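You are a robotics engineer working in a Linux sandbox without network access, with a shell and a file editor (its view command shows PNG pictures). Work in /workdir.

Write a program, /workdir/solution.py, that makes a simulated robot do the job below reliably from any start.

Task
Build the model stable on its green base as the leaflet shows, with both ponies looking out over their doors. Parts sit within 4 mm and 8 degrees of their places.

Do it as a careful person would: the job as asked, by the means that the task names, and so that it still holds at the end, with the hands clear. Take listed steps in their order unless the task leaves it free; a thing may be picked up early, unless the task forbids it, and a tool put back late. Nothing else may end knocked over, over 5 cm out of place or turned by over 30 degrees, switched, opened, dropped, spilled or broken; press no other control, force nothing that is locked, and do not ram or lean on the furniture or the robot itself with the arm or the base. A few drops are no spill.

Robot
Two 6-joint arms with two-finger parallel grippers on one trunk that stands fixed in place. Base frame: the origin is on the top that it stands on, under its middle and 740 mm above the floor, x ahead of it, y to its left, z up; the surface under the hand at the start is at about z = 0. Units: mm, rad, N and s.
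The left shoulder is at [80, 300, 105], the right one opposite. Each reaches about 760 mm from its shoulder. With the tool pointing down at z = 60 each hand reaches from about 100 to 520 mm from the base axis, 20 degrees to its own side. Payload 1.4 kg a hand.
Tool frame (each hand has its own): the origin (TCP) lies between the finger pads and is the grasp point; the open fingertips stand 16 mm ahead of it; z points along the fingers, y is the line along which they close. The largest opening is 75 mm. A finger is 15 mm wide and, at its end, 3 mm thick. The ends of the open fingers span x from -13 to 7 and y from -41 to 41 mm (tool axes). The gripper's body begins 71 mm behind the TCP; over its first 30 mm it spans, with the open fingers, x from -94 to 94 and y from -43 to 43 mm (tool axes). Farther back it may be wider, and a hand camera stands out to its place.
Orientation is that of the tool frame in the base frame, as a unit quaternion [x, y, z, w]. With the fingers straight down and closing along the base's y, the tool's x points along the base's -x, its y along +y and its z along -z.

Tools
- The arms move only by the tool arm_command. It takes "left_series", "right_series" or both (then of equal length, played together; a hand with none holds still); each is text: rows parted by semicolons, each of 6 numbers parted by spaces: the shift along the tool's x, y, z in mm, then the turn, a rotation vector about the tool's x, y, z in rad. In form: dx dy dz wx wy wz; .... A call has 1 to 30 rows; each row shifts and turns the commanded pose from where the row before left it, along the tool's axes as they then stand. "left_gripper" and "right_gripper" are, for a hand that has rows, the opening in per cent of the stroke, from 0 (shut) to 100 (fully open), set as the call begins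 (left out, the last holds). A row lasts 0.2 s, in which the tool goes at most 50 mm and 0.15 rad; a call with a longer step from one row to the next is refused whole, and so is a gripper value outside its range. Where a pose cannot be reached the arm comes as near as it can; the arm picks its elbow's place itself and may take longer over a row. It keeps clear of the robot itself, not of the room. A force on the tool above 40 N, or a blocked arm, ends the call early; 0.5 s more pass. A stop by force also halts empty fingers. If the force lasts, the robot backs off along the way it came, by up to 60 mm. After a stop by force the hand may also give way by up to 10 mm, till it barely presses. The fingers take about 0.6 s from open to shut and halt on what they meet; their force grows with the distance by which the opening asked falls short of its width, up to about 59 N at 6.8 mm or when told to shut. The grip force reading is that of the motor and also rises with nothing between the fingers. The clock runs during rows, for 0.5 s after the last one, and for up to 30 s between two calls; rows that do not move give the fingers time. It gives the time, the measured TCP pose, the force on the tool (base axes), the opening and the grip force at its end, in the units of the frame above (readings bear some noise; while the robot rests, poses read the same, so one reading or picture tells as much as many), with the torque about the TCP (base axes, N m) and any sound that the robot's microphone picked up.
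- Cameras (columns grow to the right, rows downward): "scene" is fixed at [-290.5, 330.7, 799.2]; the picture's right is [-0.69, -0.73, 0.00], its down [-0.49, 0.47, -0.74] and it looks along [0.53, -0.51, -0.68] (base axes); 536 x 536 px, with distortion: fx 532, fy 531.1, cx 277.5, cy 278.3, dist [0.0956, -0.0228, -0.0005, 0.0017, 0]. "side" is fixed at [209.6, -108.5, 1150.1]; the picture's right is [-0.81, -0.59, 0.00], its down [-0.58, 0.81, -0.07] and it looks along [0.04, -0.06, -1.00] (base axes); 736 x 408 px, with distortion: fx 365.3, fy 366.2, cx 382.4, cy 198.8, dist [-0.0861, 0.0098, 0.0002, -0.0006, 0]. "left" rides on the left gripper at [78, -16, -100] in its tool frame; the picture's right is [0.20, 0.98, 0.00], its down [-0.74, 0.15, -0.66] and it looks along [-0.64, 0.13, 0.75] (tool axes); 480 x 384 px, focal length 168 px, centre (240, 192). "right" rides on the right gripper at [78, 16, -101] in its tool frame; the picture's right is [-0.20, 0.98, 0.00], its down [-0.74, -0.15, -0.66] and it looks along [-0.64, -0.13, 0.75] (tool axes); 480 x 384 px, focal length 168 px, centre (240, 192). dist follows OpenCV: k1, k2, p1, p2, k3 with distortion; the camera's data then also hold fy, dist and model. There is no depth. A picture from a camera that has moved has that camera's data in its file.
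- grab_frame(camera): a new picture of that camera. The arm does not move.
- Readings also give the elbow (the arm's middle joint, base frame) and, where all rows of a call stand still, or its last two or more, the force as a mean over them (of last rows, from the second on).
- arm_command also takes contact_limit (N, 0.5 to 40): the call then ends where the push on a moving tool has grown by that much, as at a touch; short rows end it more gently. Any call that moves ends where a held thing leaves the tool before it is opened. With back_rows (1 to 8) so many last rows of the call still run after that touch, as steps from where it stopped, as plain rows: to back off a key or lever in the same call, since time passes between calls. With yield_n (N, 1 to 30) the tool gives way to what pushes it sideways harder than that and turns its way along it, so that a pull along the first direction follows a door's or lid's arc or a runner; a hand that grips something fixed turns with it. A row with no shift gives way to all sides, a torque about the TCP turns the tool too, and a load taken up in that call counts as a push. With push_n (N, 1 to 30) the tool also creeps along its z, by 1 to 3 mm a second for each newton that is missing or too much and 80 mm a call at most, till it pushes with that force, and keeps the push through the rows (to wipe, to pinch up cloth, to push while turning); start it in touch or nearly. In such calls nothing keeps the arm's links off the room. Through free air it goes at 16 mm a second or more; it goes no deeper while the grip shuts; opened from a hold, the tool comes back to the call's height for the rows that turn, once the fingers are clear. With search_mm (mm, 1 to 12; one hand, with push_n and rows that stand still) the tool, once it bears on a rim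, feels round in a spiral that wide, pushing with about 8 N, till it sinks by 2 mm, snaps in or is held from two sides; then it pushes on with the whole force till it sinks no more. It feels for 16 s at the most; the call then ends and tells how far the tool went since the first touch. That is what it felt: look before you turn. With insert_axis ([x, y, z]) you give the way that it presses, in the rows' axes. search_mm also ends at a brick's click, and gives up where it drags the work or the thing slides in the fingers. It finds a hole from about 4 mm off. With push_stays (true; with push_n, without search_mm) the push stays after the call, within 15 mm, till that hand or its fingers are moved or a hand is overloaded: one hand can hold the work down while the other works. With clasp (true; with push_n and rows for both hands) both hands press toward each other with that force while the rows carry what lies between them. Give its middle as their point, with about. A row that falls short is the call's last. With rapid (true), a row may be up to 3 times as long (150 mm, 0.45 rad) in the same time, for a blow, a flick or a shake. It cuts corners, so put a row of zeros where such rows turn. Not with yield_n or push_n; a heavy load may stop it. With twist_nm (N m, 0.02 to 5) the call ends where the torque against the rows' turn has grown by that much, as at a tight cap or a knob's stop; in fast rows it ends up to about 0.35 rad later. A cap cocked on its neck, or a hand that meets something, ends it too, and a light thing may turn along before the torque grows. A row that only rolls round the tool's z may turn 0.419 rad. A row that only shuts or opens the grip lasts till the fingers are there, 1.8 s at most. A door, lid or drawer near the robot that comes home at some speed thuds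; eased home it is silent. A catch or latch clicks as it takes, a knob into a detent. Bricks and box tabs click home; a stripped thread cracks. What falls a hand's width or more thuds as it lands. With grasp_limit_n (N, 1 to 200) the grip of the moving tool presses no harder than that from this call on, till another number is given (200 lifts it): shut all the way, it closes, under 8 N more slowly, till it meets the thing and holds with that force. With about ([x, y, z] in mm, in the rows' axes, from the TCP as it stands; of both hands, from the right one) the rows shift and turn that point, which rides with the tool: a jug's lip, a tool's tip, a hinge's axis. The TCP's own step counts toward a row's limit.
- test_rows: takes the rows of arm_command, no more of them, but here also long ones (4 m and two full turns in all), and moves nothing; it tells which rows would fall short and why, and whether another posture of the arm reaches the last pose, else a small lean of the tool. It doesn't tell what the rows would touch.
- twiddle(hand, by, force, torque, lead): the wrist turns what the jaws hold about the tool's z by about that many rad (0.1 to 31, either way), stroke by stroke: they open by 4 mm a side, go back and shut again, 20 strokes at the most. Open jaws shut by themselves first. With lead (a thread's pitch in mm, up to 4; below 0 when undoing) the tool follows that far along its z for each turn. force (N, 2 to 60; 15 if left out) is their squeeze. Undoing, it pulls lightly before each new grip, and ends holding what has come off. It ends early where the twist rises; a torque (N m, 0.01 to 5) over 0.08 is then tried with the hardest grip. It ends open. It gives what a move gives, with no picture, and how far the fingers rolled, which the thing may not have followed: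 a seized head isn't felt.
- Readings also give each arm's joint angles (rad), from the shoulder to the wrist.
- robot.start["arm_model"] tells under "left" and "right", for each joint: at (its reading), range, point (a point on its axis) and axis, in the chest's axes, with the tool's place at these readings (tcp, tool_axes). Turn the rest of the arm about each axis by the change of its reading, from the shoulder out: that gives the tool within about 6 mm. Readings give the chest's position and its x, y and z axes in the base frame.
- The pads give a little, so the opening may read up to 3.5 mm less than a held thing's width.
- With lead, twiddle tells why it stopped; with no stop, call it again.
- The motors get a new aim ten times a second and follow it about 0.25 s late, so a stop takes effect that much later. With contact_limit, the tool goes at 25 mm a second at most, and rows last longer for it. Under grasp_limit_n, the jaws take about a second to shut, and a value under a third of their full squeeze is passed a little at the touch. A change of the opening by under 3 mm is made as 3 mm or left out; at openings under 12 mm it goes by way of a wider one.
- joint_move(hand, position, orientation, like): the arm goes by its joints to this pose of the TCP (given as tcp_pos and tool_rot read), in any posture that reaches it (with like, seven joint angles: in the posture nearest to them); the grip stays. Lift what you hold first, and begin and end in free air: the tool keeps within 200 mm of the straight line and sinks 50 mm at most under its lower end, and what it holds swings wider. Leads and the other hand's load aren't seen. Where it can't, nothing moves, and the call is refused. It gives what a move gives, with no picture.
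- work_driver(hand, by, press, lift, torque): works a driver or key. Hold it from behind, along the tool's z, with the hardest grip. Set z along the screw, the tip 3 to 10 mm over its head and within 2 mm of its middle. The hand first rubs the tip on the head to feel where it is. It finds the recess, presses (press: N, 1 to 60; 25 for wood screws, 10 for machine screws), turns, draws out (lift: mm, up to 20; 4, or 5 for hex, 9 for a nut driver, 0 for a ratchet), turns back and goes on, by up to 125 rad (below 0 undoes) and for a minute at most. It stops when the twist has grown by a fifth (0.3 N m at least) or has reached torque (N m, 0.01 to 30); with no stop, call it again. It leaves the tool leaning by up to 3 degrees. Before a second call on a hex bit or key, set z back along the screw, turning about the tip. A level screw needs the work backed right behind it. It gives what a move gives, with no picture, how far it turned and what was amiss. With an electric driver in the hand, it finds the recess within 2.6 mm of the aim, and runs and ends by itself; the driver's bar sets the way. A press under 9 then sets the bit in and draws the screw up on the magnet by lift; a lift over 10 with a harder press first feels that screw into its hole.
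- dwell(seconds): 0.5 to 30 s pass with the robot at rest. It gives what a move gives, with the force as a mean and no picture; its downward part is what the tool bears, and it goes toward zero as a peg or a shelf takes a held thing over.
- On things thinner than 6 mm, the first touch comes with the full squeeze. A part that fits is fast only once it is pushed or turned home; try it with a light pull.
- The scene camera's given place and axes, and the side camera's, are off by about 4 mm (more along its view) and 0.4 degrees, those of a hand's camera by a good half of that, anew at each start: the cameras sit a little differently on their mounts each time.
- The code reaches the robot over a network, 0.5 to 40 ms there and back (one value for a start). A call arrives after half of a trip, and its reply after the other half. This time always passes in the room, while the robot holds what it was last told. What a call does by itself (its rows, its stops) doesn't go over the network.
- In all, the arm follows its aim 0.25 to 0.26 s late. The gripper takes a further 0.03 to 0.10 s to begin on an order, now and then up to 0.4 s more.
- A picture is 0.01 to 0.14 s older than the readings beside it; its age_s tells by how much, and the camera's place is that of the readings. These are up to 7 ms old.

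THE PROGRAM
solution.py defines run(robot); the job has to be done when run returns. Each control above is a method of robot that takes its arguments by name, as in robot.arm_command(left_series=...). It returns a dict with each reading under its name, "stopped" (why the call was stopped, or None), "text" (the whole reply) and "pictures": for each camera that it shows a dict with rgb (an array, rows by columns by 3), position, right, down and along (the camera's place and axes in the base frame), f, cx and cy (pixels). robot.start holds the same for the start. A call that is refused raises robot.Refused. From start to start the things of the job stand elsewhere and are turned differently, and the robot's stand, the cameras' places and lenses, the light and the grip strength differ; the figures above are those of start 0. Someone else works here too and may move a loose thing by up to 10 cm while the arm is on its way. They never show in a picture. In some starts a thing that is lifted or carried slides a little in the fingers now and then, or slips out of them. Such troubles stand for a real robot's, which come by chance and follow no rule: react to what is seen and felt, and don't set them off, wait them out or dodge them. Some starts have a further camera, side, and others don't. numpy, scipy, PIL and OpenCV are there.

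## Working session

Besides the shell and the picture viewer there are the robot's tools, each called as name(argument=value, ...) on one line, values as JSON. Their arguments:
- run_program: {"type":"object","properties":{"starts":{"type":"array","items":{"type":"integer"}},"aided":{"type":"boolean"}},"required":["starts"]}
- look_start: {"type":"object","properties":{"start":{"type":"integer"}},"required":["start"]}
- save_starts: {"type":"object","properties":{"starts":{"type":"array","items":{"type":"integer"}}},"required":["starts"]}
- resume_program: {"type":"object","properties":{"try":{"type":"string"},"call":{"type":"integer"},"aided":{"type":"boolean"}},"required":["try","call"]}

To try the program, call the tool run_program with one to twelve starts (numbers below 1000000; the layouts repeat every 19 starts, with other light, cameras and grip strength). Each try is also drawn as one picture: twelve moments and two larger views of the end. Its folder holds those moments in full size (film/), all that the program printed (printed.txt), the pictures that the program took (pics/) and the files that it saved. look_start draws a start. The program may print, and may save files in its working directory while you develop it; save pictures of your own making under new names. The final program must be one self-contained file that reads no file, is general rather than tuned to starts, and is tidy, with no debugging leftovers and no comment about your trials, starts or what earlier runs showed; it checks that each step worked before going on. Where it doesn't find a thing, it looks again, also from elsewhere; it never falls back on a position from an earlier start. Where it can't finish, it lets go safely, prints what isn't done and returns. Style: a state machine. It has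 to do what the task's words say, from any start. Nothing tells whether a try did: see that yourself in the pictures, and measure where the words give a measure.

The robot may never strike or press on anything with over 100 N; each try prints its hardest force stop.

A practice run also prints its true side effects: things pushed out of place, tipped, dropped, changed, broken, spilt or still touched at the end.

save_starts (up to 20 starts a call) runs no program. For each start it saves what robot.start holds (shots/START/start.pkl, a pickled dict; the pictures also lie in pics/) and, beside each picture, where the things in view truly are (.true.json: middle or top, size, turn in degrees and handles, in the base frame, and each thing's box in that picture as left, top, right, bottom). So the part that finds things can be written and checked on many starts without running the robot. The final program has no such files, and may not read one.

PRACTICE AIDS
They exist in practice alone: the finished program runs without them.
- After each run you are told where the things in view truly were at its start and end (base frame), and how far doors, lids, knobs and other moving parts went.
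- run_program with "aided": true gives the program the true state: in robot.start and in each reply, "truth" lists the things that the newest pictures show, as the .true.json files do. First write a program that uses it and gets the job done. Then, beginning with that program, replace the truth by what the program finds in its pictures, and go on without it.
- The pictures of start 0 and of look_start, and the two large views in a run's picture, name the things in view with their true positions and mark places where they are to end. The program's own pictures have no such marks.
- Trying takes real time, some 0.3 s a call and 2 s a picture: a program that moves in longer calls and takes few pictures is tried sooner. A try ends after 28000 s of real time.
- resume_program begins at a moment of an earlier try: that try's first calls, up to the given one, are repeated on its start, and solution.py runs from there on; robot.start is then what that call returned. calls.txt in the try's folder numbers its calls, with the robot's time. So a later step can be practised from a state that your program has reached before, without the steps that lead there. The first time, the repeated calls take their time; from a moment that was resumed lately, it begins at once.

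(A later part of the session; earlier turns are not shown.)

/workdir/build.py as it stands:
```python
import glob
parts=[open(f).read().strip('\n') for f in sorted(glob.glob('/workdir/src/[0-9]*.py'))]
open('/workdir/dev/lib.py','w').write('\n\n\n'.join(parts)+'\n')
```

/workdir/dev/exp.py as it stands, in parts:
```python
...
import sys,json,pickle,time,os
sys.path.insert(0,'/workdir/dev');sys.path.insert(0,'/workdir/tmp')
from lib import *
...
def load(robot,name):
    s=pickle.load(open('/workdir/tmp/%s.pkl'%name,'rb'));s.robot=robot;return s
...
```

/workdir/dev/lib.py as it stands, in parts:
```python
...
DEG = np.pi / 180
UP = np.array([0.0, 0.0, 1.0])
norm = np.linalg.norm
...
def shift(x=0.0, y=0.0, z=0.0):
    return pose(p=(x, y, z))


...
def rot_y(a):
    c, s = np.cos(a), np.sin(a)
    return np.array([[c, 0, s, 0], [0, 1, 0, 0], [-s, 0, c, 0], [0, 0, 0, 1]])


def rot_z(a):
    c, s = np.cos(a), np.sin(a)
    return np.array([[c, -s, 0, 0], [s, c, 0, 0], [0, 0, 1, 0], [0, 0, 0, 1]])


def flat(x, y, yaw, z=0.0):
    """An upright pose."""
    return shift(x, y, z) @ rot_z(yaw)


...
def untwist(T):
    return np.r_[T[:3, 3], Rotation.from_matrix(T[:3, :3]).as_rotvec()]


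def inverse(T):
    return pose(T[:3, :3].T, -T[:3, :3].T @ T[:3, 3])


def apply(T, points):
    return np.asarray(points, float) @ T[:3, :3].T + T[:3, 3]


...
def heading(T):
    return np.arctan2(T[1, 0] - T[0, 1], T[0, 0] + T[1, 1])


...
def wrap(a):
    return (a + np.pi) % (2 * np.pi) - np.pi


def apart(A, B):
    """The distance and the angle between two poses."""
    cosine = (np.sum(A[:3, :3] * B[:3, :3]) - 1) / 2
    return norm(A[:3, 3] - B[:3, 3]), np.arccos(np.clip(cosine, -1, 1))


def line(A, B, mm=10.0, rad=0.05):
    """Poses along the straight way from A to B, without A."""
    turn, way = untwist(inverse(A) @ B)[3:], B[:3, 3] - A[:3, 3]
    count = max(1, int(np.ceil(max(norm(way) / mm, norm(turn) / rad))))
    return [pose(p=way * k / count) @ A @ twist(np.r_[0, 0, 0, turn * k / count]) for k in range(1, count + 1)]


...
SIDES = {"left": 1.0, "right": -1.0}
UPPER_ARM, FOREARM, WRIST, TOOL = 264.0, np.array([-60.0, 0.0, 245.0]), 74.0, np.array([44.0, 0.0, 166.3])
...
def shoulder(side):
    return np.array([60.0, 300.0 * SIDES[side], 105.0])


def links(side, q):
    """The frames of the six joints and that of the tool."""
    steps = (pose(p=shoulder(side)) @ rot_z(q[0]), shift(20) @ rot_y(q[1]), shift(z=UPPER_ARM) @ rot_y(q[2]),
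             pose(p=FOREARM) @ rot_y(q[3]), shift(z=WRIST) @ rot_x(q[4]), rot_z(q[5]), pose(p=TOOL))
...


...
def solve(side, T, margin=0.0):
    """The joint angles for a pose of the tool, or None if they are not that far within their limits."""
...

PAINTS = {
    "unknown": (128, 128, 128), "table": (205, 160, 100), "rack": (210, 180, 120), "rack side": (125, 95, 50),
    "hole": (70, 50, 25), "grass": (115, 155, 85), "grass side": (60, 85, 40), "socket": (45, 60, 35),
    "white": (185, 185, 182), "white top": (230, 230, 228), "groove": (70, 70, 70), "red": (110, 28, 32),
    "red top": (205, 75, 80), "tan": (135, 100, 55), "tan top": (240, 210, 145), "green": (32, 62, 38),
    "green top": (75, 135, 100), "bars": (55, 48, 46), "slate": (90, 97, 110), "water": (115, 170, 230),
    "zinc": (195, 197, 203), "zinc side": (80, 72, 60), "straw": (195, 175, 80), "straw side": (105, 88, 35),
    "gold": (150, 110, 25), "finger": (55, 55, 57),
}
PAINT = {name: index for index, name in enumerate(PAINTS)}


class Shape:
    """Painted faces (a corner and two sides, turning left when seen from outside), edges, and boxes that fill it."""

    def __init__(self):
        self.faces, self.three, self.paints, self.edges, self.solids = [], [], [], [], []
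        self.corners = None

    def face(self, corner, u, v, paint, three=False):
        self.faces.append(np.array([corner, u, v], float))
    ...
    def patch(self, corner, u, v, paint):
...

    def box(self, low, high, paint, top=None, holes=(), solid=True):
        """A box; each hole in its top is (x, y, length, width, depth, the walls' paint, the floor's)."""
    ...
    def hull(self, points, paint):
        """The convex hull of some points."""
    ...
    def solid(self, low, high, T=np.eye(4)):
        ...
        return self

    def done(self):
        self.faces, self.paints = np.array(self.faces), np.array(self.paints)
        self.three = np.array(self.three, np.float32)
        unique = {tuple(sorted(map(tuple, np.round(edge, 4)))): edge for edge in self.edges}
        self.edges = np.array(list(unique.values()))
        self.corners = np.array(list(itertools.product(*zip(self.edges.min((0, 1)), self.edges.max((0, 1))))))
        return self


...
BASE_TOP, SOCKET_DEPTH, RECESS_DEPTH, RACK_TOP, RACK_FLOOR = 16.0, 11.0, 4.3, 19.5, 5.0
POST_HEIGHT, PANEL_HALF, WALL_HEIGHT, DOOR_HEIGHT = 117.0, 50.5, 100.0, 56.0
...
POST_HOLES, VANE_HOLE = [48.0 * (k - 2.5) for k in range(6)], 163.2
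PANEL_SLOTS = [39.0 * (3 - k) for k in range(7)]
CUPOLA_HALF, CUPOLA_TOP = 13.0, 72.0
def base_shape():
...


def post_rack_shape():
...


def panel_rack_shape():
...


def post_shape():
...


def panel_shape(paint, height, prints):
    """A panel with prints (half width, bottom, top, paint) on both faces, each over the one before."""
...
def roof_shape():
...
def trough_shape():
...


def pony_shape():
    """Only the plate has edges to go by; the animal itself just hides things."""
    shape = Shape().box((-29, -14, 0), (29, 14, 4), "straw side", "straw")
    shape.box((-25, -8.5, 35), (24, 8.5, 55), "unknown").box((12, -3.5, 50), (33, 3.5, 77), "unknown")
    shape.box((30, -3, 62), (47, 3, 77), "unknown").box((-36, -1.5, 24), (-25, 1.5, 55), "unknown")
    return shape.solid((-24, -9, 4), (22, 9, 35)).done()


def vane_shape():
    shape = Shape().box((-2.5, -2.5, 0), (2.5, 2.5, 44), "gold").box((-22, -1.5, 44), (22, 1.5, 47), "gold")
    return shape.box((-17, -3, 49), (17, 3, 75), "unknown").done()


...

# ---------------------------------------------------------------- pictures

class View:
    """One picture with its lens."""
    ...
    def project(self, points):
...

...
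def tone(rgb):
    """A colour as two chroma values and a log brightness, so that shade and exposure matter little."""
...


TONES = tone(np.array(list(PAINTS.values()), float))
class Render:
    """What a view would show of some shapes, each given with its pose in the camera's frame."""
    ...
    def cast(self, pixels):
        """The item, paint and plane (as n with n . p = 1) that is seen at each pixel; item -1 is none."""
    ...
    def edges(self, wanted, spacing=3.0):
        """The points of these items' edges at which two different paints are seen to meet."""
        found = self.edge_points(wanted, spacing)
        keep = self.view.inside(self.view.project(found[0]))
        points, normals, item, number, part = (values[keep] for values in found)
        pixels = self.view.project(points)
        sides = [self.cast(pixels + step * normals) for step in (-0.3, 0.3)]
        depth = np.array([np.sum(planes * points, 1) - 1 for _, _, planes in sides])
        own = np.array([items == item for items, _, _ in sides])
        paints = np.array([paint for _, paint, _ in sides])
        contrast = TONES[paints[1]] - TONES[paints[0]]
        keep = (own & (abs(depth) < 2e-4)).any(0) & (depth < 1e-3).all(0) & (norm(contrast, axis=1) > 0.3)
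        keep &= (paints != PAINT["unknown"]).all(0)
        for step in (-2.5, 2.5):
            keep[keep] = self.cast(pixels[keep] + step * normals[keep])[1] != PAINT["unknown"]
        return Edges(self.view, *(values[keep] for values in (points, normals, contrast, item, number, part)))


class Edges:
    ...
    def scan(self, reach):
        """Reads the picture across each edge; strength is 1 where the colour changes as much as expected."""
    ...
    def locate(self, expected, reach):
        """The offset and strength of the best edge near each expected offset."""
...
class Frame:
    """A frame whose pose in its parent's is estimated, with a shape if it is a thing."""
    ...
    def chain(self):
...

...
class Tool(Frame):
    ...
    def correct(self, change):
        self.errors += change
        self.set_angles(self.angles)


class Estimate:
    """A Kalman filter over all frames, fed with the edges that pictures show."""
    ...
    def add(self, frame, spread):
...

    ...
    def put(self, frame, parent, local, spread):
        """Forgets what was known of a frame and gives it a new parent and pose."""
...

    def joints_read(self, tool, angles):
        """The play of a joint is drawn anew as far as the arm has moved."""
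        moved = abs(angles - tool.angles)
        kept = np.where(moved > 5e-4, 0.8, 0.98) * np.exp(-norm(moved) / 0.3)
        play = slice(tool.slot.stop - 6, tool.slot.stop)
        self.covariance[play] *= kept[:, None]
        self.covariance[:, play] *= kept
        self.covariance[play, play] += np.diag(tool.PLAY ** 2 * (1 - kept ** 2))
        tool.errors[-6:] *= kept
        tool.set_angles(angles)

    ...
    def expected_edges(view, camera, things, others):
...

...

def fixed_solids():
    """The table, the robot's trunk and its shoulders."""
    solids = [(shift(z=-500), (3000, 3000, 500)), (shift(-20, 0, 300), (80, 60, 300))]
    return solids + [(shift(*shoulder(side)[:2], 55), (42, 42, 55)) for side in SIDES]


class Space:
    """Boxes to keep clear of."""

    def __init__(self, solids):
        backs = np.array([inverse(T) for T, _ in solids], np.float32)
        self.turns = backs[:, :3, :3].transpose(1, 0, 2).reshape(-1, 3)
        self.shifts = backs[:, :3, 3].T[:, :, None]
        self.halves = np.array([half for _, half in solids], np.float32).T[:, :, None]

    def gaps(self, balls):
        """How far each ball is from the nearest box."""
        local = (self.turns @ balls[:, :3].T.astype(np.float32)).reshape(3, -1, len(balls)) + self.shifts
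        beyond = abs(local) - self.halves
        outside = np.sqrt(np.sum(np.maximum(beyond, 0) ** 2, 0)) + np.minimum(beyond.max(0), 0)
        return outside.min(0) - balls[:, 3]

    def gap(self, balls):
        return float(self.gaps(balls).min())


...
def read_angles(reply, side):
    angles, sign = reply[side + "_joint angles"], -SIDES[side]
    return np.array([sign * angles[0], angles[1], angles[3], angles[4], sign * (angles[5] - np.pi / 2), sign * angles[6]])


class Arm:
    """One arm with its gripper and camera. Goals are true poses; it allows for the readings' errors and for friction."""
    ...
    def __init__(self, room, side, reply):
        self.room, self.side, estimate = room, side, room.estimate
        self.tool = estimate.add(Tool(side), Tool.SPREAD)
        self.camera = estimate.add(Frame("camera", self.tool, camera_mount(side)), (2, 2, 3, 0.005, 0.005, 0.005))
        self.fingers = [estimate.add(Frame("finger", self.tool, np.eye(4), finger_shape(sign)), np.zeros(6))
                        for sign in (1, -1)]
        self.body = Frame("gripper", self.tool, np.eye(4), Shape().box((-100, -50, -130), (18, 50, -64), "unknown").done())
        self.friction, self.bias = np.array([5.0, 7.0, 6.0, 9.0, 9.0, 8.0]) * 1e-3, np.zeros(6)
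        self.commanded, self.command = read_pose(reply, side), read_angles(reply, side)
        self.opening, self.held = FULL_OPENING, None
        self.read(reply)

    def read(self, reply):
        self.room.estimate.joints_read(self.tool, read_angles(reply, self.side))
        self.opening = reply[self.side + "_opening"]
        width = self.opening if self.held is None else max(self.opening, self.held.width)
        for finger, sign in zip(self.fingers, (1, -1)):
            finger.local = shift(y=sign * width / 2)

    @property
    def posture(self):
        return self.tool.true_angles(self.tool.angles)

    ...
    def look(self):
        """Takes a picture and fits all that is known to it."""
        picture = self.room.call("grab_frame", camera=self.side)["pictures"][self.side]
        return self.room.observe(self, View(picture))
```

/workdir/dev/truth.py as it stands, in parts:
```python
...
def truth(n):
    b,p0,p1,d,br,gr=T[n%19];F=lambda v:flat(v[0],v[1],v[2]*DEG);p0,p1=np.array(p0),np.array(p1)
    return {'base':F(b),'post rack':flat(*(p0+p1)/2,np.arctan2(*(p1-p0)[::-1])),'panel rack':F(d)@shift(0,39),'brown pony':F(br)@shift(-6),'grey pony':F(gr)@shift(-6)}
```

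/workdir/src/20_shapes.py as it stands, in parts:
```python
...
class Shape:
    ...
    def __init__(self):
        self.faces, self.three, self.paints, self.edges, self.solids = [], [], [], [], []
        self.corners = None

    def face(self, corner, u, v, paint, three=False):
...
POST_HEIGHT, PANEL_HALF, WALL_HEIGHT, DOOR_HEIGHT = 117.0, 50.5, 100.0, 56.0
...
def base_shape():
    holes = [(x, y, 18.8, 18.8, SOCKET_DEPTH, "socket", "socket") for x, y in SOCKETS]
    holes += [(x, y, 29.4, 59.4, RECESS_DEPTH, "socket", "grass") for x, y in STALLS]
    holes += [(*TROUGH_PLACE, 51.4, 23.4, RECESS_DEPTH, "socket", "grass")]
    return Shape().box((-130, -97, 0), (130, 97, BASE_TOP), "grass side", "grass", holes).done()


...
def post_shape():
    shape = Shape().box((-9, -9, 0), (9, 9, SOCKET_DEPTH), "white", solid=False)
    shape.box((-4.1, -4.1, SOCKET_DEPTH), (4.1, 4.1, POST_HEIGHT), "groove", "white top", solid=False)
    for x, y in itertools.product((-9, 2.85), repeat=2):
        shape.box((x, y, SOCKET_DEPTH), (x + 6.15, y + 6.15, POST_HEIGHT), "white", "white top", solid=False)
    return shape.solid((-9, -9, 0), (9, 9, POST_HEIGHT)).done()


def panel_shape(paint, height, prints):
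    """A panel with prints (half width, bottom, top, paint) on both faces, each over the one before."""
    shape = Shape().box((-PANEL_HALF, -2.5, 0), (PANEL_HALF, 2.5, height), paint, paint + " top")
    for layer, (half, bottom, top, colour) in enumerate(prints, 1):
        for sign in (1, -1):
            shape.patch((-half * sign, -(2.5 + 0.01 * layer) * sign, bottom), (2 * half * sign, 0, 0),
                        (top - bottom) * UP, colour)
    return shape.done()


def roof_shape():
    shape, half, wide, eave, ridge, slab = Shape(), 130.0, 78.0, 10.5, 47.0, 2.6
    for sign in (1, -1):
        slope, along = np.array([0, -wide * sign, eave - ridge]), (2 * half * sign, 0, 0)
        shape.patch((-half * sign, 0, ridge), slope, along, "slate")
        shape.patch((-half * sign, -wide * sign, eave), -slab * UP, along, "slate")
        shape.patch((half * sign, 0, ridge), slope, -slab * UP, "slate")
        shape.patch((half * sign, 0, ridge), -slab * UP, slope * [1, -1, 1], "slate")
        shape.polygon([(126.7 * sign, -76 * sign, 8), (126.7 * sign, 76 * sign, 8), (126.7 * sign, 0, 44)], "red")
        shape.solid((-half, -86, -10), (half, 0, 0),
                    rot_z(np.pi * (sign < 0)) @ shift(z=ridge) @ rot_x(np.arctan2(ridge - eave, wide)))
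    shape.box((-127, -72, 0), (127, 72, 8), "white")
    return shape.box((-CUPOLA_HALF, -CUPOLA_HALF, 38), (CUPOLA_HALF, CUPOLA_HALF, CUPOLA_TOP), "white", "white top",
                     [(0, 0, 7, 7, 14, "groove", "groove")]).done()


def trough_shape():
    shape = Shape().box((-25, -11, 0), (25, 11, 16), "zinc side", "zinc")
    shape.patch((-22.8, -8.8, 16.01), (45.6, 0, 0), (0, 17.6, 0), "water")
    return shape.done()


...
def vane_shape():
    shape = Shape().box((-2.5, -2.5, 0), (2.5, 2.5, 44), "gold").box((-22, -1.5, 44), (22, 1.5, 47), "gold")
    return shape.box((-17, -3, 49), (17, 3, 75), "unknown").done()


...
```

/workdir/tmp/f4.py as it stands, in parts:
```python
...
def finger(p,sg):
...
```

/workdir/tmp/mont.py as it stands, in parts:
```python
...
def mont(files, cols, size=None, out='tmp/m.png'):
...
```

```bash
cd /workdir; python - <<'EOF'
import re
p='src/20_shapes.py';s=open(p).read()
a=s.index('PAINTS = {');b=s.index('class Shape')
s=s[:a]+'''PAINTS = {
    "table": (202, 163, 112), "rack": (195, 165, 120), "rack side": (150, 118, 76), "hole": (70, 50, 25),
    "grass": (112, 152, 92), "grass side": (62, 80, 46), "socket": (50, 68, 42), "straw": (182, 160, 88),
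    "straw side": (105, 88, 35), "white": (170, 168, 164), "white top": (228, 228, 226), "groove": (76, 75, 73),
    "red": (98, 30, 34), "red top": (190, 78, 80), "tan": (120, 94, 58), "tan top": (235, 208, 155),
    "green": (42, 68, 46), "green top": (76, 120, 94), "bars": (55, 50, 48), "slate": (88, 94, 106),
    "water": (105, 165, 220), "zinc": (195, 197, 203), "zinc side": (80, 72, 60), "gold": (150, 110, 25),
    "finger": (56, 56, 57), "paper": (205, 203, 195), "brown coat": (105, 52, 28), "grey coat": (170, 167, 162),
    "unknown": (128, 128, 128),
}
PAINT = {name: index for index, name in enumerate(PAINTS)}
ROUGH = PAINT["brown coat"]  # From this paint on, faces are too inexact to have edges that count.


'''+s[b:]
a=s.index('def pony_shape');b=s.index('def vane_shape')
s=s[:a]+'''def pony_shape(coat):
    shape = Shape().box((-29, -14, 0), (29, 14, 4), "straw side", "straw")
    for points in ([(-25, 6, 38), (-25, 6, 53), (-16, 9, 37), (-16, 9, 55), (22, 7, 37), (22, 7, 54)],
                   [(10, 4, 52), (24, 4, 45), (25, 2, 76), (33, 3, 66)], [(29, 3, 77), (31, 3, 65), (47, 2, 62)]):
        shape.hull(points + [(x, -y, z) for x, y, z in points], coat)
    shape.box((-36, -1.5, 24), (-25, 1.5, 55), "unknown").solid((-24, -9, 4), (23, 9, 56))
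    return shape.solid((12, -4, 56), (47, 4, 79)).done()


'''+s[b:]
s=s.replace('''def pony_shape(coat):''','''def wall_shape():
    return panel_shape("red", WALL_HEIGHT, [(50.4, 95.2, 99.9, "white"), (17.2, 53, 82.5, "white"),
                                            (14.5, 55.5, 80, "unknown")])


def divider_shape():
    return panel_shape("tan", WALL_HEIGHT, [(42.5, 59.2, 92.5, "bars")])


def door_shape():
    return panel_shape("green", DOOR_HEIGHT, [(44, 0, 55, "white"), (38, 5, 50, "unknown")])


def leaflet_shape():
    """A card that leans back on its stand; its origin is the middle of its lower edge."""
    shape, slope = Shape(), np.array([151.0, 0, 262.0])
    shape.patch((0, 212.4, 0), (0, -424.8, 0), slope, "paper")
    return shape.solid((0, -213, 0), (90, 213, 303), rot_y(np.arctan2(slope[0], slope[2]))).done()


def pony_shape(coat):''')
s=s.replace('''        self.corners = np.array(list(''','''        self.corners = np.array(list(''')
s=s.replace('''    def done(self):
''','''    def dots(self, count, random):
        """Random points on the faces: places, normals as long as the area that each stands for, and paints."""
        normals = np.cross(self.faces[:, 1], self.faces[:, 2]) * (1 - self.three[:, None] / 2)
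        areas = norm(normals, axis=1) * (normals[:, 2] > -0.9 * norm(normals, axis=1)) * TELLING[self.paints]
        face = random.choice(len(areas), count, p=areas / areas.sum())
        parts = random.random((count, 2))
        parts = np.where((self.three[face] * parts.sum(1) > 1)[:, None], 1 - parts, parts)
        places = self.faces[face, 0] + np.einsum("nk,nkj->nj", parts, self.faces[face, 1:])
        return places, normals[face] / areas[face, None] * areas.sum() / count, self.paints[face]

    def done(self):
''')
s=s.replace('''ROUGH = PAINT["brown coat"]''','''TELLING = np.isin(list(PAINTS), ["grass", "straw", "white", "white top", "red", "red top", "green", "green top", "slate",
                                 "water", "paper", "brown coat", "grey coat"])
ROUGH = PAINT["brown coat"]''')
open(p,'w').write(s)
p='src/30_vision.py';s=open(p).read()
s=s.replace('keep &= (paints != PAINT["unknown"]).all(0)','keep &= (paints < ROUGH).all(0)').replace('[1] != PAINT["unknown"]','[1] < ROUGH')
s=s.replace('''    def joints_read(self''','''    def remember(self):
        return self.covariance.copy(), [{**vars(frame)} for frame in self.frames]

    def recall(self, memory):
        self.covariance = memory[0].copy()
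        for frame, state in zip(self.frames, memory[1]):
            vars(frame).update(state)

    def joints_read(self''')
s=s.replace('''        tool.errors[-6:] *= kept
''','''        tool.errors = tool.errors * np.r_[np.ones(tool.size - 6), kept]
''').replace("self.errors += change","self.errors = self.errors + change")
open(p,'w').write(s)
EOF
cat > src/35_finding.py <<'EOF'
# ---------------------------------------------------------------- finding things by their colours

class Canvas:
    """A picture made ready for seeking: colours set right by the table's, and only its unexplained part."""
    TOLERANCE = np.array([0.3, 0.22, 0.45])

    def __init__(self, view, camera, known):
        self.view, self.camera = view, camera
        rgb = cv2.GaussianBlur(view.rgb, (3, 3), 0.7)
        wood = np.all(abs(tone(rgb) - TONES[PAINT["table"]]) < (0.4, 0.2, 0.7), -1)
        wood = cv2.erode(wood.astype(np.uint8), np.ones((5, 5)))
        self.open = np.zeros(wood.shape, np.uint8)
        if wood.any():
            rgb *= np.array(PAINTS["table"]) / np.median(rgb[wood > 0], 0)
            cv2.fillConvexPoly(self.open, cv2.convexHull(cv2.findNonZero(wood)), 1)
        self.tones = tone(rgb)
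        self.wood = self.likeness("table")
        pixels = np.argwhere(np.ones(wood[1::3, 1::3].shape))[:, ::-1] * 3 + 1.0
        seen = Render(view, [(thing.shape, inverse(camera) @ thing.world) for thing in known]).cast(pixels)[0] >= 0
        seen = cv2.resize(seen.reshape(wood[1::3, 1::3].shape).astype(np.uint8), tuple(view.size))
        self.open[cv2.dilate(seen, np.ones((5, 5))) > 0] = 0

    def likeness(self, paint):
        return np.exp(-0.5 * np.sum(((self.tones - TONES[PAINT[paint]]) / self.TOLERANCE) ** 2, -1))

    def evidence(self, paint):
        """From 1 where a pixel shows this paint to -1 where it shows another."""
        likeness = self.likeness(paint)
        return self.open * (2 * likeness / (likeness + 0.6 * self.wood + 0.08) - 1)


class Search:
    """Seeks a thing that rests on the table in one picture."""
    RANGE = 700.0

    def __init__(self, canvas, dots, random):
        self.canvas, self.random = canvas, random
        self.places, self.normals, paints = dots
        kinds, self.kind = np.unique(paints, return_inverse=True)
        self.evidence = np.array([canvas.evidence(list(PAINTS)[k]) for k in kinds], np.float32)

    def guesses(self, count):
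        """Random places (x, y, yaw) that put a point of the thing onto a pixel of its paint."""
        guesses, camera = [np.zeros((0, 3))], self.canvas.camera
        for k, evidence in enumerate(self.evidence):
            rows, columns = np.nonzero(cv2.blur(evidence, (3, 3)) > 0.3)
            if len(rows) > 8:
                share = int(count * np.mean(self.kind == k))
                chosen, yaw = self.random.integers(len(rows), size=share), self.random.uniform(-np.pi, np.pi, share)
                dot = self.random.choice(self.places[self.kind == k], share)
                rays = self.canvas.view.rays(np.column_stack([columns[chosen], rows[chosen]])) @ camera[:3, :3].T
                way = rays * (dot[:, 2:] - camera[2, 3]) / np.minimum(rays[:, 2:], -1e-6)
                middle = (way + camera[:3, 3]) @ (1, 1j, 0) - np.exp(1j * yaw) * (dot @ (1, 1j, 0))
                guesses.append(np.column_stack([middle.real, middle.imag, yaw])[norm(way, axis=1) < self.RANGE])
        return np.vstack(guesses)

    def scores(self, guesses):
        """For each guess, the pixels that the thing would explain less those that speak against it."""
        view, back = self.canvas.view, inverse(self.canvas.camera)
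        turns = back[:3, :3] @ Rotation.from_rotvec(guesses[:, 2:] * UP).as_matrix()
        points = turns @ self.places.T + apply(back, guesses * (1, 1, 0))[:, :, None]
        depth = np.maximum(points[:, 2], Render.NEAR)
        areas = np.maximum(-np.sum(turns @ self.normals.T * points, 1), 0) * view.focal ** 2 / depth ** 3
        u, v = (np.rint(points[:, k] / depth * view.focal + view.centre[k]).astype(int) for k in (0, 1))
        inside = (u >= 0) & (u < view.size[0]) & (v >= 0) & (v < view.size[1])
        evidence = self.evidence[self.kind, v * inside, u * inside]
        return np.sum(areas * np.where(inside, evidence - 0.05, -0.05), 1)

    def best(self, count):
        """The best few places that differ from each other, as (score, pose)."""
        guesses, radius = self.guesses(3000), norm(self.places[:, :2], axis=1).mean()
        if len(guesses) == 0:
            return []
        scores, results = self.scores(guesses), []
        while len(results) < count and len(guesses) and scores.max() > 0:
            first = best = guesses[scores.argmax()]
            for width in (0.3, 0.2, 0.12, 0.07, 0.04):
                tries = best + np.vstack([np.zeros(3), self.random.normal(size=(80, 3)) * width * (radius, radius, 1)])
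                values = self.scores(tries)
                best = tries[values.argmax()]
            results.append((values.max(), flat(*best)))
            for x, y, yaw in (first, best):
                other = (norm(guesses[:, :2] - (x, y), axis=1) > 0.4 * radius) | (abs(wrap(guesses[:, 2] - yaw)) > 0.5)
                guesses, scores = guesses[other], scores[other]
        return results
EOF
cat > src/60_room.py <<'EOF'
# ---------------------------------------------------------------- the room

class Thing(Frame):
    """A thing of the job; width is its size between the fingers."""

    def __init__(self, name, shape, width=0.0, parent=None, local=np.eye(4)):
        super().__init__(name, parent, local, shape)
        self.width = width


class Shot:
    """A picture with the readings of its moment."""

    def __init__(self, arm, view, reply):
        self.arm, self.view, self.reply = arm, view, reply


class Room:
    """The robot, the kit and what is known of where they are."""
    ON_TABLE = np.array([1, 1, 0, 0, 0, 0.012])
    SIGHT = 650.0

    def __init__(self, robot):
        self.robot, self.reply, self.estimate = robot, robot.start, Estimate()
        self.arms = [Arm(self, side, robot.start) for side in SIDES]
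        self.table = Frame("table", None, np.eye(4), Shape().box((-100, -1500, -20), (700, 1500, 0), "table").done())
        self.trunk = Frame("trunk", None, np.eye(4), trunk_shape())
        self.base, self.leaflet = Thing("base", base_shape()), Thing("leaflet", leaflet_shape())
        self.post_rack, self.panel_rack = Thing("post rack", post_rack_shape()), Thing("panel rack", panel_rack_shape())
        self.roof, self.trough = Thing("roof", roof_shape(), 2 * CUPOLA_HALF), Thing("trough", trough_shape(), 22)
        self.ponies = [Thing(colour + " pony", pony_shape(colour + " coat"), 17) for colour in ("brown", "grey")]
        self.posts = [Thing("post", post_shape(), 18, self.post_rack, shift(x, 0, RACK_FLOOR)) for x in POST_HOLES]
        self.vane = Thing("vane", vane_shape(), 5, self.post_rack, flat(VANE_HOLE, 0, np.pi / 2, RACK_FLOOR))
        kinds = [("wall", wall_shape())] * 4 + [("divider", divider_shape())] + [("door", door_shape())] * 2
        self.panels = [Thing(*kind, 5, self.panel_rack, shift(0, y, RACK_FLOOR)) for kind, y in zip(kinds, PANEL_SLOTS)]
        self.loose = [self.base, self.leaflet, self.panel_rack, self.post_rack, self.roof, self.trough, *self.ponies]
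        self.things = self.loose + self.posts + [self.vane] + self.panels
        for thing in self.things:
            self.estimate.add(thing, np.zeros(6) if thing in self.loose else (0.4, 0.4, 0, 0.005, 0.001, 0.005))
        self.lost = set(self.loose)

    def call(self, control, **arguments):
        reply = getattr(self.robot, control)(**arguments)
        if control != "grab_frame":
            self.reply = reply
            self.read(reply)
        return reply

    def read(self, reply):
        for arm in self.arms:
            arm.read(reply)

    def known(self):
        return [thing for thing in self.things if self.lost.isdisjoint(thing.chain())]

    def family(self, thing):
        """A thing with all that stands on it."""
        return [other for other in self.things if thing in other.chain()]

    def robot_parts(self, arm):
        """What of the robot may be in this arm's way or sight."""
        return [self.trunk] + [limb for other in self.arms if other is not arm for limb in other.limbs]

    def space(self, arm, *without):
        frames = [thing for thing in self.known() if thing not in without] + self.robot_parts(arm)
        return Space([TABLE_SOLID] + [(frame.world @ T, half) for frame in frames for T, half in frame.shape.solids])

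    def shoot(self, arm):
        return Shot(arm, View(self.call("grab_frame", camera=arm.side)["pictures"][arm.side]), self.reply)

    def observe(self, shot):
        """Fits all that is known to a picture. Tells for each thing how much outline should show and how much does."""
        arm = shot.arm
        self.read(shot.reply)
        near = [thing for thing in self.known() if apart(thing.world, arm.camera.world)[0] < self.SIGHT]
        return self.estimate.observe(shot.view, arm.camera, near + arm.fingers,
                                     [self.table, arm.limbs[-1]] + self.robot_parts(arm))

    def candidates(self, thing, shots):
        """The places of a lost thing that these pictures suggest by its colours, the best first."""
        random, family, found = self.estimate.random, self.family(thing), []
        dots = []
        for member in family:
            if TELLING[member.shape.paints].any():
                places, normals, paints = member.shape.dots(max(240 // len(family), 40), random)
                T = inverse(thing.world) @ member.world
                dots.append((apply(T, places), normals @ T[:3, :3].T, paints))
        dots = [np.concatenate(values) for values in zip(*dots)]
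        for shot in shots:
            self.read(shot.reply)
            camera = shot.arm.camera.world
            known = self.known() + shot.arm.fingers + [shot.arm.limbs[-1]] + self.robot_parts(shot.arm)
            search = Search(Canvas(shot.view, camera, known), dots, random)
            found += [(score, T, shot) for score, T in search.best(3)]
        return sorted(found, key=lambda candidate: -candidate[0])

    def find(self, thing, shots):
        """Seeks a lost thing in these pictures and takes the place at which its outline fits best."""
        candidates = self.candidates(thing, shots)[:6]
        before, best = self.estimate.remember(), (0, None)
        self.lost.remove(thing)
        for score, T, shot in candidates:
            self.read(shot.reply)
            self.estimate.put(thing, None, T, 10 * self.ON_TABLE)
            support = self.observe(shot)
            expected, found = np.sum([support.get(member, (0, 0)) for member in self.family(thing)], 0)
            merit = (found - 0.4 * expected) * (found > 12) * np.sqrt(score)
            self.note(thing, score, T, shot, expected, found, merit)
            if merit > best[0]:
                best = merit, self.estimate.remember()
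            self.estimate.recall(before)
        if best[1] is None:
            self.lost.add(thing)
        else:
            self.estimate.recall(best[1])
        self.read(self.reply)
        return thing not in self.lost
EOF
python - <<'EOF'
p='/workdir/src/40_space.py';s=open(p).read()
a=s.index('def fixed_solids');b=s.index('class Space')
s=s[:a]+'''TABLE_SOLID = shift(z=-500), (3000, 3000, 500)
LIMBS = {1: ((-42, -42, 0), (42, 42, UPPER_ARM + 42)), 2: ((-100, -42, 0), (0, 42, FOREARM[2] + 40)),
         3: ((-95, -40, 0), (40, 40, WRIST + 40)), 6: ((-100, -50, -190), (18, 50, -64))}


def trunk_shape():
    """The robot's mast with its foot, and the shoulders on their plates."""
    shape = Shape().box((-46, -46, 0), (46, 46, 75), "unknown").box((-30, -25, 75), (25, 25, 650), "unknown")
    for side in SIDES:
        x, y, z = shoulder(side)
        shape.box((x - 40, y - 40, 0), (x + 40, y + 40, z), "unknown")
        shape.box((x - 40, y - 100, 0), (x + 40, y + 100, 5), "unknown")
    return shape.done()


'''+s[b:]
open(p,'w').write(s)
p='/workdir/src/50_arm.py';s=open(p).read()
s=s.replace('''        self.body = Frame("gripper", self.tool, np.eye(4), Shape().box((-100, -50, -130), (18, 50, -64), "unknown").done())
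''','''        self.limbs = [Frame("limb", None, np.eye(4), Shape().box(*box, "unknown").done()) for box in LIMBS.values()]
''')
s=s.replace('''            finger.local = shift(y=sign * width / 2)
''','''            finger.local = shift(y=sign * width / 2)
        frames = links(self.side, self.posture)
        for limb, k in zip(self.limbs, LIMBS):
            limb.local = frames[k]
''')
s=s.replace('''        picture = self.room.call("grab_frame", camera=self.side)["pictures"][self.side]
        return self.room.observe(self, View(picture))''','''        return self.room.observe(self.room.shoot(self))''')
open(p,'w').write(s)
EOF
python build.py
cat > dev/off.py <<'EOF'
# offline helpers on the survey logs
import sys,glob,pickle,time,os
os.environ.setdefault('OPENBLAS_NUM_THREADS','1')
sys.path.insert(0,'/workdir/dev');sys.path.insert(0,'/workdir/tmp')
from lib import *
from truth import truth
from mont import mont
np.set_printoptions(precision=1,suppress=True,linewidth=170)
ALL=[n for n in range(19) if n!=15]
def down(p,yaw,tilt): return shift(*p)@rot_z(yaw)@rot_y(np.pi-tilt)
def d6(T): return untwist(T)*[1,1,1,1/DEG,1/DEG,1/DEG]
def xyh(T): return np.r_[T[:2,3],heading(T)/DEG]
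def fake(start,h,q,op):
    r=dict(start);s=-SIDES[h]
    r[h+'_joint angles']=[s*q[0],q[1],0,q[2],q[3],s*q[4]+np.pi/2,s*q[5]];r[h+'_opening']=op;return r
class Rb: pass
def survey_log(n):
    L=pickle.load(open(glob.glob('/workdir/runs/01[345]_start%d/survey.pkl'%n)[0],'rb'))
    st=pickle.load(open('/workdir/shots/%d/start.pkl'%n,'rb'));st={k:v for k,v in st.items() if k!='pictures'};out=[];r=st
    if n==7: L=[L[i] for i in (0,1,2,3,6,7,8,9,10,11,12,15,16,17)]
    rb=Rb();rb.start=st;R=Room(rb)
    for i,(h,q,op,p) in enumerate(L):
        if i==7: r=fake(r,'left',solve('left',shift(60,300)@rot_z(60*DEG)@down((200,0,200),0,15*DEG)),30)
        r=fake(r,h,q,op);out.append(Shot(R.arms[h=='right'],View(p),r));out[-1].i=i
    R.reply=fake(r,'right',solve('right',shift(60,-300)@rot_z(-60*DEG)@down((200,0,200),0,15*DEG)),30)
    return R,out
def overlay(R,shot,sc=2,crop=None,label='',allpts=False):
    arm,view=shot.arm,shot.view;R.read(shot.reply)
    edges=R.estimate.expected_edges(view,arm.camera,R.known()+arm.fingers,[R.table,arm.limbs[-1]]+R.robot_parts(arm))
    im=cv2.resize(view.rgb[...,::-1].astype('u1'),None,fx=sc,fy=sc,interpolation=cv2.INTER_CUBIC)
    P=lambda uv:tuple(np.round(((uv+.5)*sc-.5)*8).astype(int).tolist())
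    if len(edges.item):
        edges.scan(2);off,q=edges.locate(np.zeros(len(edges.item)),1.5)
        for uv,o,g in zip(view.project(edges.points),off,q):
            cv2.circle(im,P(uv),6,(255,0,255) if abs(o)<1 and g>.25 else (255,255,0),-1,cv2.LINE_AA,3)
    for f in (allpts or []):
        E=apply(inverse(arm.camera.world)@f.world,f.shape.edges)
        for a,b in E[(E[:,:,2]>10).all(1)]: cv2.line(im,P(view.project(a)),P(view.project(b)),(0,0,255),1,cv2.LINE_AA,3)
    x,y,w,h=crop or (0,0,480,270);im=im[int(y*sc):int((y+h)*sc),int(x*sc):int((x+w)*sc)].copy();cv2.putText(im,str(label),(5,20),0,.7,(0,0,255),2);return im
EOF
cat > tmp/s3.py <<'EOF'
import sys;sys.path.insert(0,'/workdir/dev')
from off import *
V=len(sys.argv)>2
Room.note=lambda s,t,score,T,shot,e,f,m: V and print('   ',t.name,shot.i,int(score),xyh(T),xyh(t.world),e,f,int(m))
for n in (ALL if sys.argv[1]=='all' else map(int,sys.argv[1].split(','))):
    R,S=survey_log(n);T=truth(n);t0=time.time();out=[]
    for t in R.loose:
        ok=R.find(t,S)
    for s in S: R.observe(s)
    for t in R.loose:
        if t in R.lost: out.append(t.name+' LOST')
        elif t.name in T:
            e=xyh(inverse(T[t.name])@t.world)
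            if norm(e[:2])>12 or abs(e[2])>4: out.append('%s %s'%(t.name,e))
    print(n,'%.0fs'%(time.time()-t0),out,[xyh(t.world).round().astype(int).tolist() for t in (R.leaflet,R.roof,R.trough)],flush=True)
    R.read(R.reply);R.robot=None;pickle.dump(R,open('tmp/room%d.pkl'%n,'wb'))
    if V: mont([overlay(R,S[i],1.3,label=i,allpts=[R.trunk]+R.ponies) for i in (0,5,6,7,8,9,11,12,13)],3)
EOF
python tmp/s3.py 7 v
```

```text
    base 9 10360 [ 420.7 -315.4   89.4] [ 406.9 -310.8   86.7] 420 241 7430
    base 13 9909 [ 430.3 -279.3  -96.4] [ 412.5 -280.7  -91. ] 359 326 18157
    base 13 9878 [ 425.6 -276.2   80.8] [ 412.2 -279.5   89.1] 339 183 4711
    base 13 9871 [ 425.9 -277.6   82.9] [ 412.2 -280.2   89. ] 339 183 4709
    base 9 9610 [ 421.9 -316.9  -92.5] [ 407.2 -311.6  -93.6] 394 362 20038
    base 9 8594 [ 422.6 -241.7  -93.4] [ 412.7 -241.   -93.2] 342 137 18
    leaflet 3 60951 [232.6 598.6 177.4] [233.7 598.5 178.3] 73 3 0
    leaflet 3 59807 [  12.1  635.  -129.7] [  12.1  635.  -129.7] 94 0 0
    leaflet 3 30967 [  97.  561. -127.] [  97.  561. -127.] 103 0 0
    leaflet 13 13492 [ 545.1 -253.5   -5.9] [ 552.1 -254.1    0.6] 73 58 3345
    leaflet 13 12887 [ 571.4 -286.8   -1.5] [ 560.6 -286.4    0.9] 81 55 2565
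    leaflet 13 12804 [ 575.3 -290.7    0. ] [ 560.9 -290.7    1. ] 75 54 2715
    post rack 3 12467 [-108.1  503.6  -44.1] [-111.8  506.1  -43.1] 320 5 0
    post rack 3 12259 [-108.6  502.8  -43.3] [-112.   505.3  -43. ] 319 6 0
    post rack 3 11348 [-78.3 524.5 -63.4] [-76.8 524.1 -66.3] 328 4 0
    post rack 5 5835 [358.5  82.4 -97.7] [355.6  86.3 -96.3] 356 322 13720
    post rack 1 5414 [357.4  81.9  84.5] [356.2  88.6  83.4] 463 384 14628
    post rack 1 5361 [358.   80.1  84.3] [356.2  88.   83.3] 463 383 14483
    roof 3 14160 [-146.1  549.8  -91.9] [-144.3  549.8  -91.1] 82 0 0
    roof 3 14129 [-149.2  555.   -90.9] [-145.2  554.9  -90.9] 81 0 0
    roof 3 13710 [-151.2  543.1   98.1] [-146.5  543.7   89.5] 82 0 0
    roof 8 10292 [ 369.3 -638.1 -176.7] [ 363.6 -632.8 -179.7] 201 138 5843
    roof 8 10280 [ 369.4 -638.4 -176.6] [ 363.6 -632.3 -179.7] 200 138 5880
    roof 12 9408 [ 369.7 -636.7 -176.5] [ 369.9 -641.6 -178.5] 193 135 5606
    trough 12 169 [ 305.8 -505.2  -84.1] [ 299.  -506.1  -83.7] 49 44 317
    trough 12 168 [ 305.5 -505.2   97.3] [ 299.  -506.1   96.4] 49 43 303
    trough 12 168 [ 305.5 -505.4   97.6] [ 299.  -506.1   96.5] 49 43 303
    trough 8 155 [ 300.  -507.3  -83.6] [ 298.2 -506.2  -83.4] 49 43 291
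    trough 8 154 [ 300. -508.   97.] [ 298.2 -506.3   96.7] 49 43 291
    trough 8 154 [ 299.6 -507.7   97.7] [ 298.2 -506.2   96.7] 49 43 290
    brown pony 10 1120 [ 235.8 -414.8 -119.8] [ 234.4 -411.7 -118.7] 56 55 1091
    brown pony 7 937 [ 232.  -406.6   88.8] [ 234.4 -413.1   66. ] 60 37 398
    brown pony 7 912 [ 230.7 -409.4   89.4] [ 234.3 -413.1   65.8] 60 37 392
    brown pony 10 896 [ 230.6 -416.9   76.6] [ 234.2 -411.4   61.9] 52 49 844
    brown pony 10 865 [ 229.9 -417.    77.9] [ 234.2 -411.4   62. ] 52 49 829
    brown pony 7 648 [ 234.6 -404.8  -97.9] [ 234.2 -413.  -114.8] 50 36 407
    grey pony 3 670 [-69.7 422.6  48.7] [-69.7 422.5  48.8] 34 1 0
    grey pony 3 656 [-57.6 431.2  82.2] [-57.8 431.2  82.3] 37 1 0
    grey pony 3 639 [-72.1 422.8  49. ] [-71.1 421.9  49. ] 32 1 0
    grey pony 8 435 [ 196.8 -256.2  -41.3] [ 200.  -255.4  -43.2] 41 28 242
    grey pony 8 414 [ 197.3 -256.3  -42.9] [ 200.1 -255.5  -44.2] 41 27 215
    grey pony 11 267 [ -68.1 -662.4   92.8] [ -70.  -662.4   90.3] 49 3 0
7 10s ['base [  4.4 -15.6  -1.1]', 'panel rack LOST', 'post rack [  2.2  -6.9 178.8]', 'brown pony [  8.9 -14.5  -0.9]', 'grey pony [-9.6 -9.4 -0.5]'] [[547, -238, 1], [367, -632, -179], [300, -505, -83]]
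```

```bash
cd /workdir; python - <<'EOF'
p='src/20_shapes.py';s=open(p).read()
a=s.index('TELLING = ');b=s.index('ROUGH = ')
s=s[:a]+s[b:]
s=s.replace('''        """Random points on the faces: places, normals as long as the area that each stands for, and paints."""''','''        """Random points of its telling paints: places, normals as long as the area that each stands for, paints."""''')
s=s.replace('''        areas = norm(normals, axis=1) * (normals[:, 2] > -0.9 * norm(normals, axis=1)) * TELLING[self.paints]
''','''        areas = norm(normals, axis=1)
        areas *= (normals[:, 2] > -0.9 * areas) & np.isin(self.paints, self.telling)
''')
s=s.replace('''    def done(self):
''','''    def done(self, *telling):
        """Ends the description; the telling paints are those by which the shape is sought."""
        self.telling = [PAINT[paint] for paint in telling]
''')
s=s.replace("        self.corners = None\n","        self.corners = self.telling = None\n")
s=s.replace('"grass side", "grass", holes).done()','"grass side", "grass", holes).done("grass")')
s=s.replace("(9, 9, POST_HEIGHT)).done()",'(9, 9, POST_HEIGHT)).done("white")')
s=s.replace('''                        (top - bottom) * UP, colour)
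    return shape.done()''','''                        (top - bottom) * UP, colour)
    return shape.done(*telling)''').replace("def panel_shape(paint, height, prints):","def panel_shape(paint, height, prints, *telling):")
s=s.replace('(14.5, 55.5, 80, "unknown")])','(14.5, 55.5, 80, "unknown")], "red", "red top")').replace('(38, 5, 50, "unknown")])','(38, 5, 50, "unknown")], "green top")')
s=s.replace('"groove", "groove")]).done()','"groove", "groove")]).done("slate")')
s=s.replace('''(0, 17.6, 0), "water")
    return shape.done()''','''(0, 17.6, 0), "water")
    return shape.done("water")''')
s=s.replace("slope[2]))).done()",'slope[2]))).done("paper")').replace("(47, 4, 79)).done()",'(47, 4, 79)).done(coat, "straw")').replace('(17, 3, 75), "unknown").done()','(17, 3, 75), "unknown").done("gold")')
open(p,'w').write(s)
p='src/35_finding.py';s=open(p).read()
s=s.replace('''        return np.vstack(guesses)
''','''        guesses = np.vstack(guesses)
        return guesses[guesses[:, 0] > 0]
''')
open(p,'w').write(s)
p='src/60_room.py';s=open(p).read()
a=s.index('    def candidates')
s=s[:a]+'''    def searches(self, thing, shots):
        """A search for a lost thing, with all that stands on it, in each picture."""
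        random, family, dots, searches = self.estimate.random, self.family(thing), [], {}
        for member in family:
            if member.shape.telling:
                places, normals, paints = member.shape.dots(max(240 // len(family), 40), random)
                T = inverse(thing.world) @ member.world
                dots.append((apply(T, places), normals @ T[:3, :3].T, paints))
        dots = [np.concatenate(values) for values in zip(*dots)]
        for shot in shots:
            self.read(shot.reply)
            known = self.known() + shot.arm.fingers + [shot.arm.limbs[-1]] + self.robot_parts(shot.arm)
            searches[shot] = Search(Canvas(shot.view, shot.arm.camera.world, known), dots, random)
        return searches

    def try_place(self, thing, T, searches):
        """Fits a thing to these pictures from a first guess. Tells how well they bear it out, and what is then known."""
        before, outline, colour = self.estimate.remember(), np.zeros(2), 0.0
        self.estimate.put(thing, None, T, 10 * self.ON_TABLE)
        for shot, search in searches:
            support = self.observe(shot)
            outline += np.sum([support.get(member, (0, 0)) for member in self.family(thing)], 0)
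            colour += search.score(thing.world, shot.arm.camera.world)
        after = self.estimate.remember()
        merit = max(outline[1] - 0.4 * outline[0], 0) * (outline[1] > 12) * max(colour, 0)
        self.note(thing, colour, T, shot, *outline, merit)
        self.estimate.recall(before)
        return merit, after

    def find(self, thing, shots):
        """Seeks a lost thing in these pictures by its colours, and takes the place at which its outline fits best."""
        searches = self.searches(thing, shots)
        guesses = sorted(((*guess, shot) for shot, search in searches.items() for guess in search.best(2)),
                         key=lambda guess: -guess[0])
        self.lost.remove(thing)
        trials = [(*self.try_place(thing, T, [(shot, searches[shot])]), shot) for _, T, shot in guesses[:8]]
        merit, memory, first = max(trials, key=lambda trial: trial[0], default=(0, None, None))
        if merit > 0:
            before = self.estimate.remember()
            self.estimate.recall(memory)
            T = thing.world
            self.estimate.recall(before)
            ranked = sorted(searches.items(), key=lambda item: (item[0] is not first, -item[1].score(T)))
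            chosen = ranked[:1] + [item for item in ranked[1:3] if item[1].score(T) > 0]
            merit, memory = max((self.try_place(thing, T @ rot_z(turn), chosen) for turn in (0, np.pi)),
                                key=lambda trial: trial[0])
        if merit > 0:
            self.estimate.recall(memory)
        else:
            self.lost.add(thing)
        self.read(self.reply)
        return merit > 0
'''
open(p,'w').write(s)
p='src/35_finding.py';s=open(p).read()
s=s.replace('''    def scores(self, guesses):''','''    def score(self, T, camera=None):
        return self.scores(np.array([[T[0, 3], T[1, 3], heading(T)]]), camera)[0]

    def scores(self, guesses, camera=None):''').replace("inverse(self.canvas.camera)\n","inverse(self.canvas.camera if camera is None else camera)\n")
open(p,'w').write(s)
EOF
python build.py; (python tmp/s3.py 0,1,2,3,4,5,6,7,8 > tmp/o1.txt 2>&1 & python tmp/s3.py 9,10,11,12,13,14,16,17,18 > tmp/o2.txt 2>&1; wait); cat tmp/o1.txt tmp/o2.txt
```

```text
0 12s ['leaflet LOST', 'panel rack LOST', 'post rack [39.1  0.1  0.5]', 'grey pony LOST'] [[0, 0, 0], [373, -504, -96], [199, -645, -10]]
1 13s ['panel rack LOST'] [[514, -222, 12], [501, -611, -110], [85, -507, 73]]
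2 13s ['panel rack LOST', 'brown pony LOST'] [[548, 168, 0], [360, -58, 89], [156, -222, 141]]
3 13s ['leaflet LOST', 'panel rack LOST', 'brown pony LOST', 'grey pony LOST'] [[0, 0, 0], [563, -509, -31], [263, -525, 22]]
4 13s ['base [12.   7.1  2.1]', 'panel rack LOST', 'post rack [-12.9  -0.5   1.9]', 'brown pony [ 6.  16.5  1.9]', 'grey pony LOST'] [[548, -161, 12], [556, -593, 36], [276, -519, 80]]
5 14s ['panel rack LOST', 'post rack [ 3.9 14.1 -0.7]'] [[551, 251, -4], [520, -57, -106], [217, -198, -65]]
6 14s ['leaflet LOST', 'panel rack LOST', 'post rack [  0.7   0.4 179.8]', 'brown pony LOST'] [[0, 0, 0], [531, -619, -60], [439, -346, -115]]
7 14s ['base [  4.4 -15.4  -1. ]', 'leaflet LOST', 'panel rack LOST', 'post rack [  2.3  -7.4 178.9]', 'brown pony [  9.1 -14.3  -0.7]', 'grey pony [-9.3 -9.6 -0.6]'] [[0, 0, 0], [367, -633, 1], [301, -506, -83]]
8 15s ['panel rack LOST', 'post rack [13.  21.7 -2.4]'] [[529, 169, -4], [409, -175, -179], [114, -51, -164]]
9 13s ['leaflet LOST', 'panel rack LOST', 'post rack [11.7  5.  -1.3]', 'brown pony LOST'] [[0, 0, 0], [415, -545, 94], [293, -737, -21]]
10 14s ['panel rack LOST', 'brown pony [10.8  6.3 -0.8]', 'grey pony [14.5 -7.4  0.5]'] [[564, -214, 3], [568, -627, 109], [100, -653, -105]]
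11 10s ['leaflet LOST', 'panel rack LOST', 'post rack LOST', 'brown pony [  1.1  -7.6 179.4]'] [[0, 0, 0], [449, -614, 35], [235, -648, 137]]
12 13s ['leaflet LOST', 'panel rack LOST', 'brown pony LOST'] [[0, 0, 0], [546, -624, -166], [291, -463, 77]]
13 14s ['base [12.4 -8.5 -1.9]', 'panel rack LOST', 'post rack [16.4  5.6 -2.9]', 'brown pony [  8.3 -21.1  -1.7]', 'grey pony LOST'] [[543, -220, 2], [524, -599, 136], [327, -658, 102]]
14 14s ['base [-10.2   9.8  -2.3]', 'panel rack LOST', 'post rack [10.7 21.7 -1.8]'] [[548, 256, 2], [523, -167, 44], [275, 3, 1]]
16 13s ['panel rack LOST', 'post rack LOST', 'brown pony LOST', 'grey pony [ 15.2   6.1 179.6]'] [[533, -201, 10], [462, -618, -82], [167, -605, -12]]
17 11s ['leaflet LOST', 'panel rack LOST', 'post rack LOST'] [[0, 0, 0], [344, -166, 83], [45, -112, 16]]
18 14s ['leaflet LOST', 'panel rack LOST', 'brown pony [ -4.5  -5.7 178.3]'] [[0, 0, 0], [390, -172, -178], [370, -3, -34]]
```

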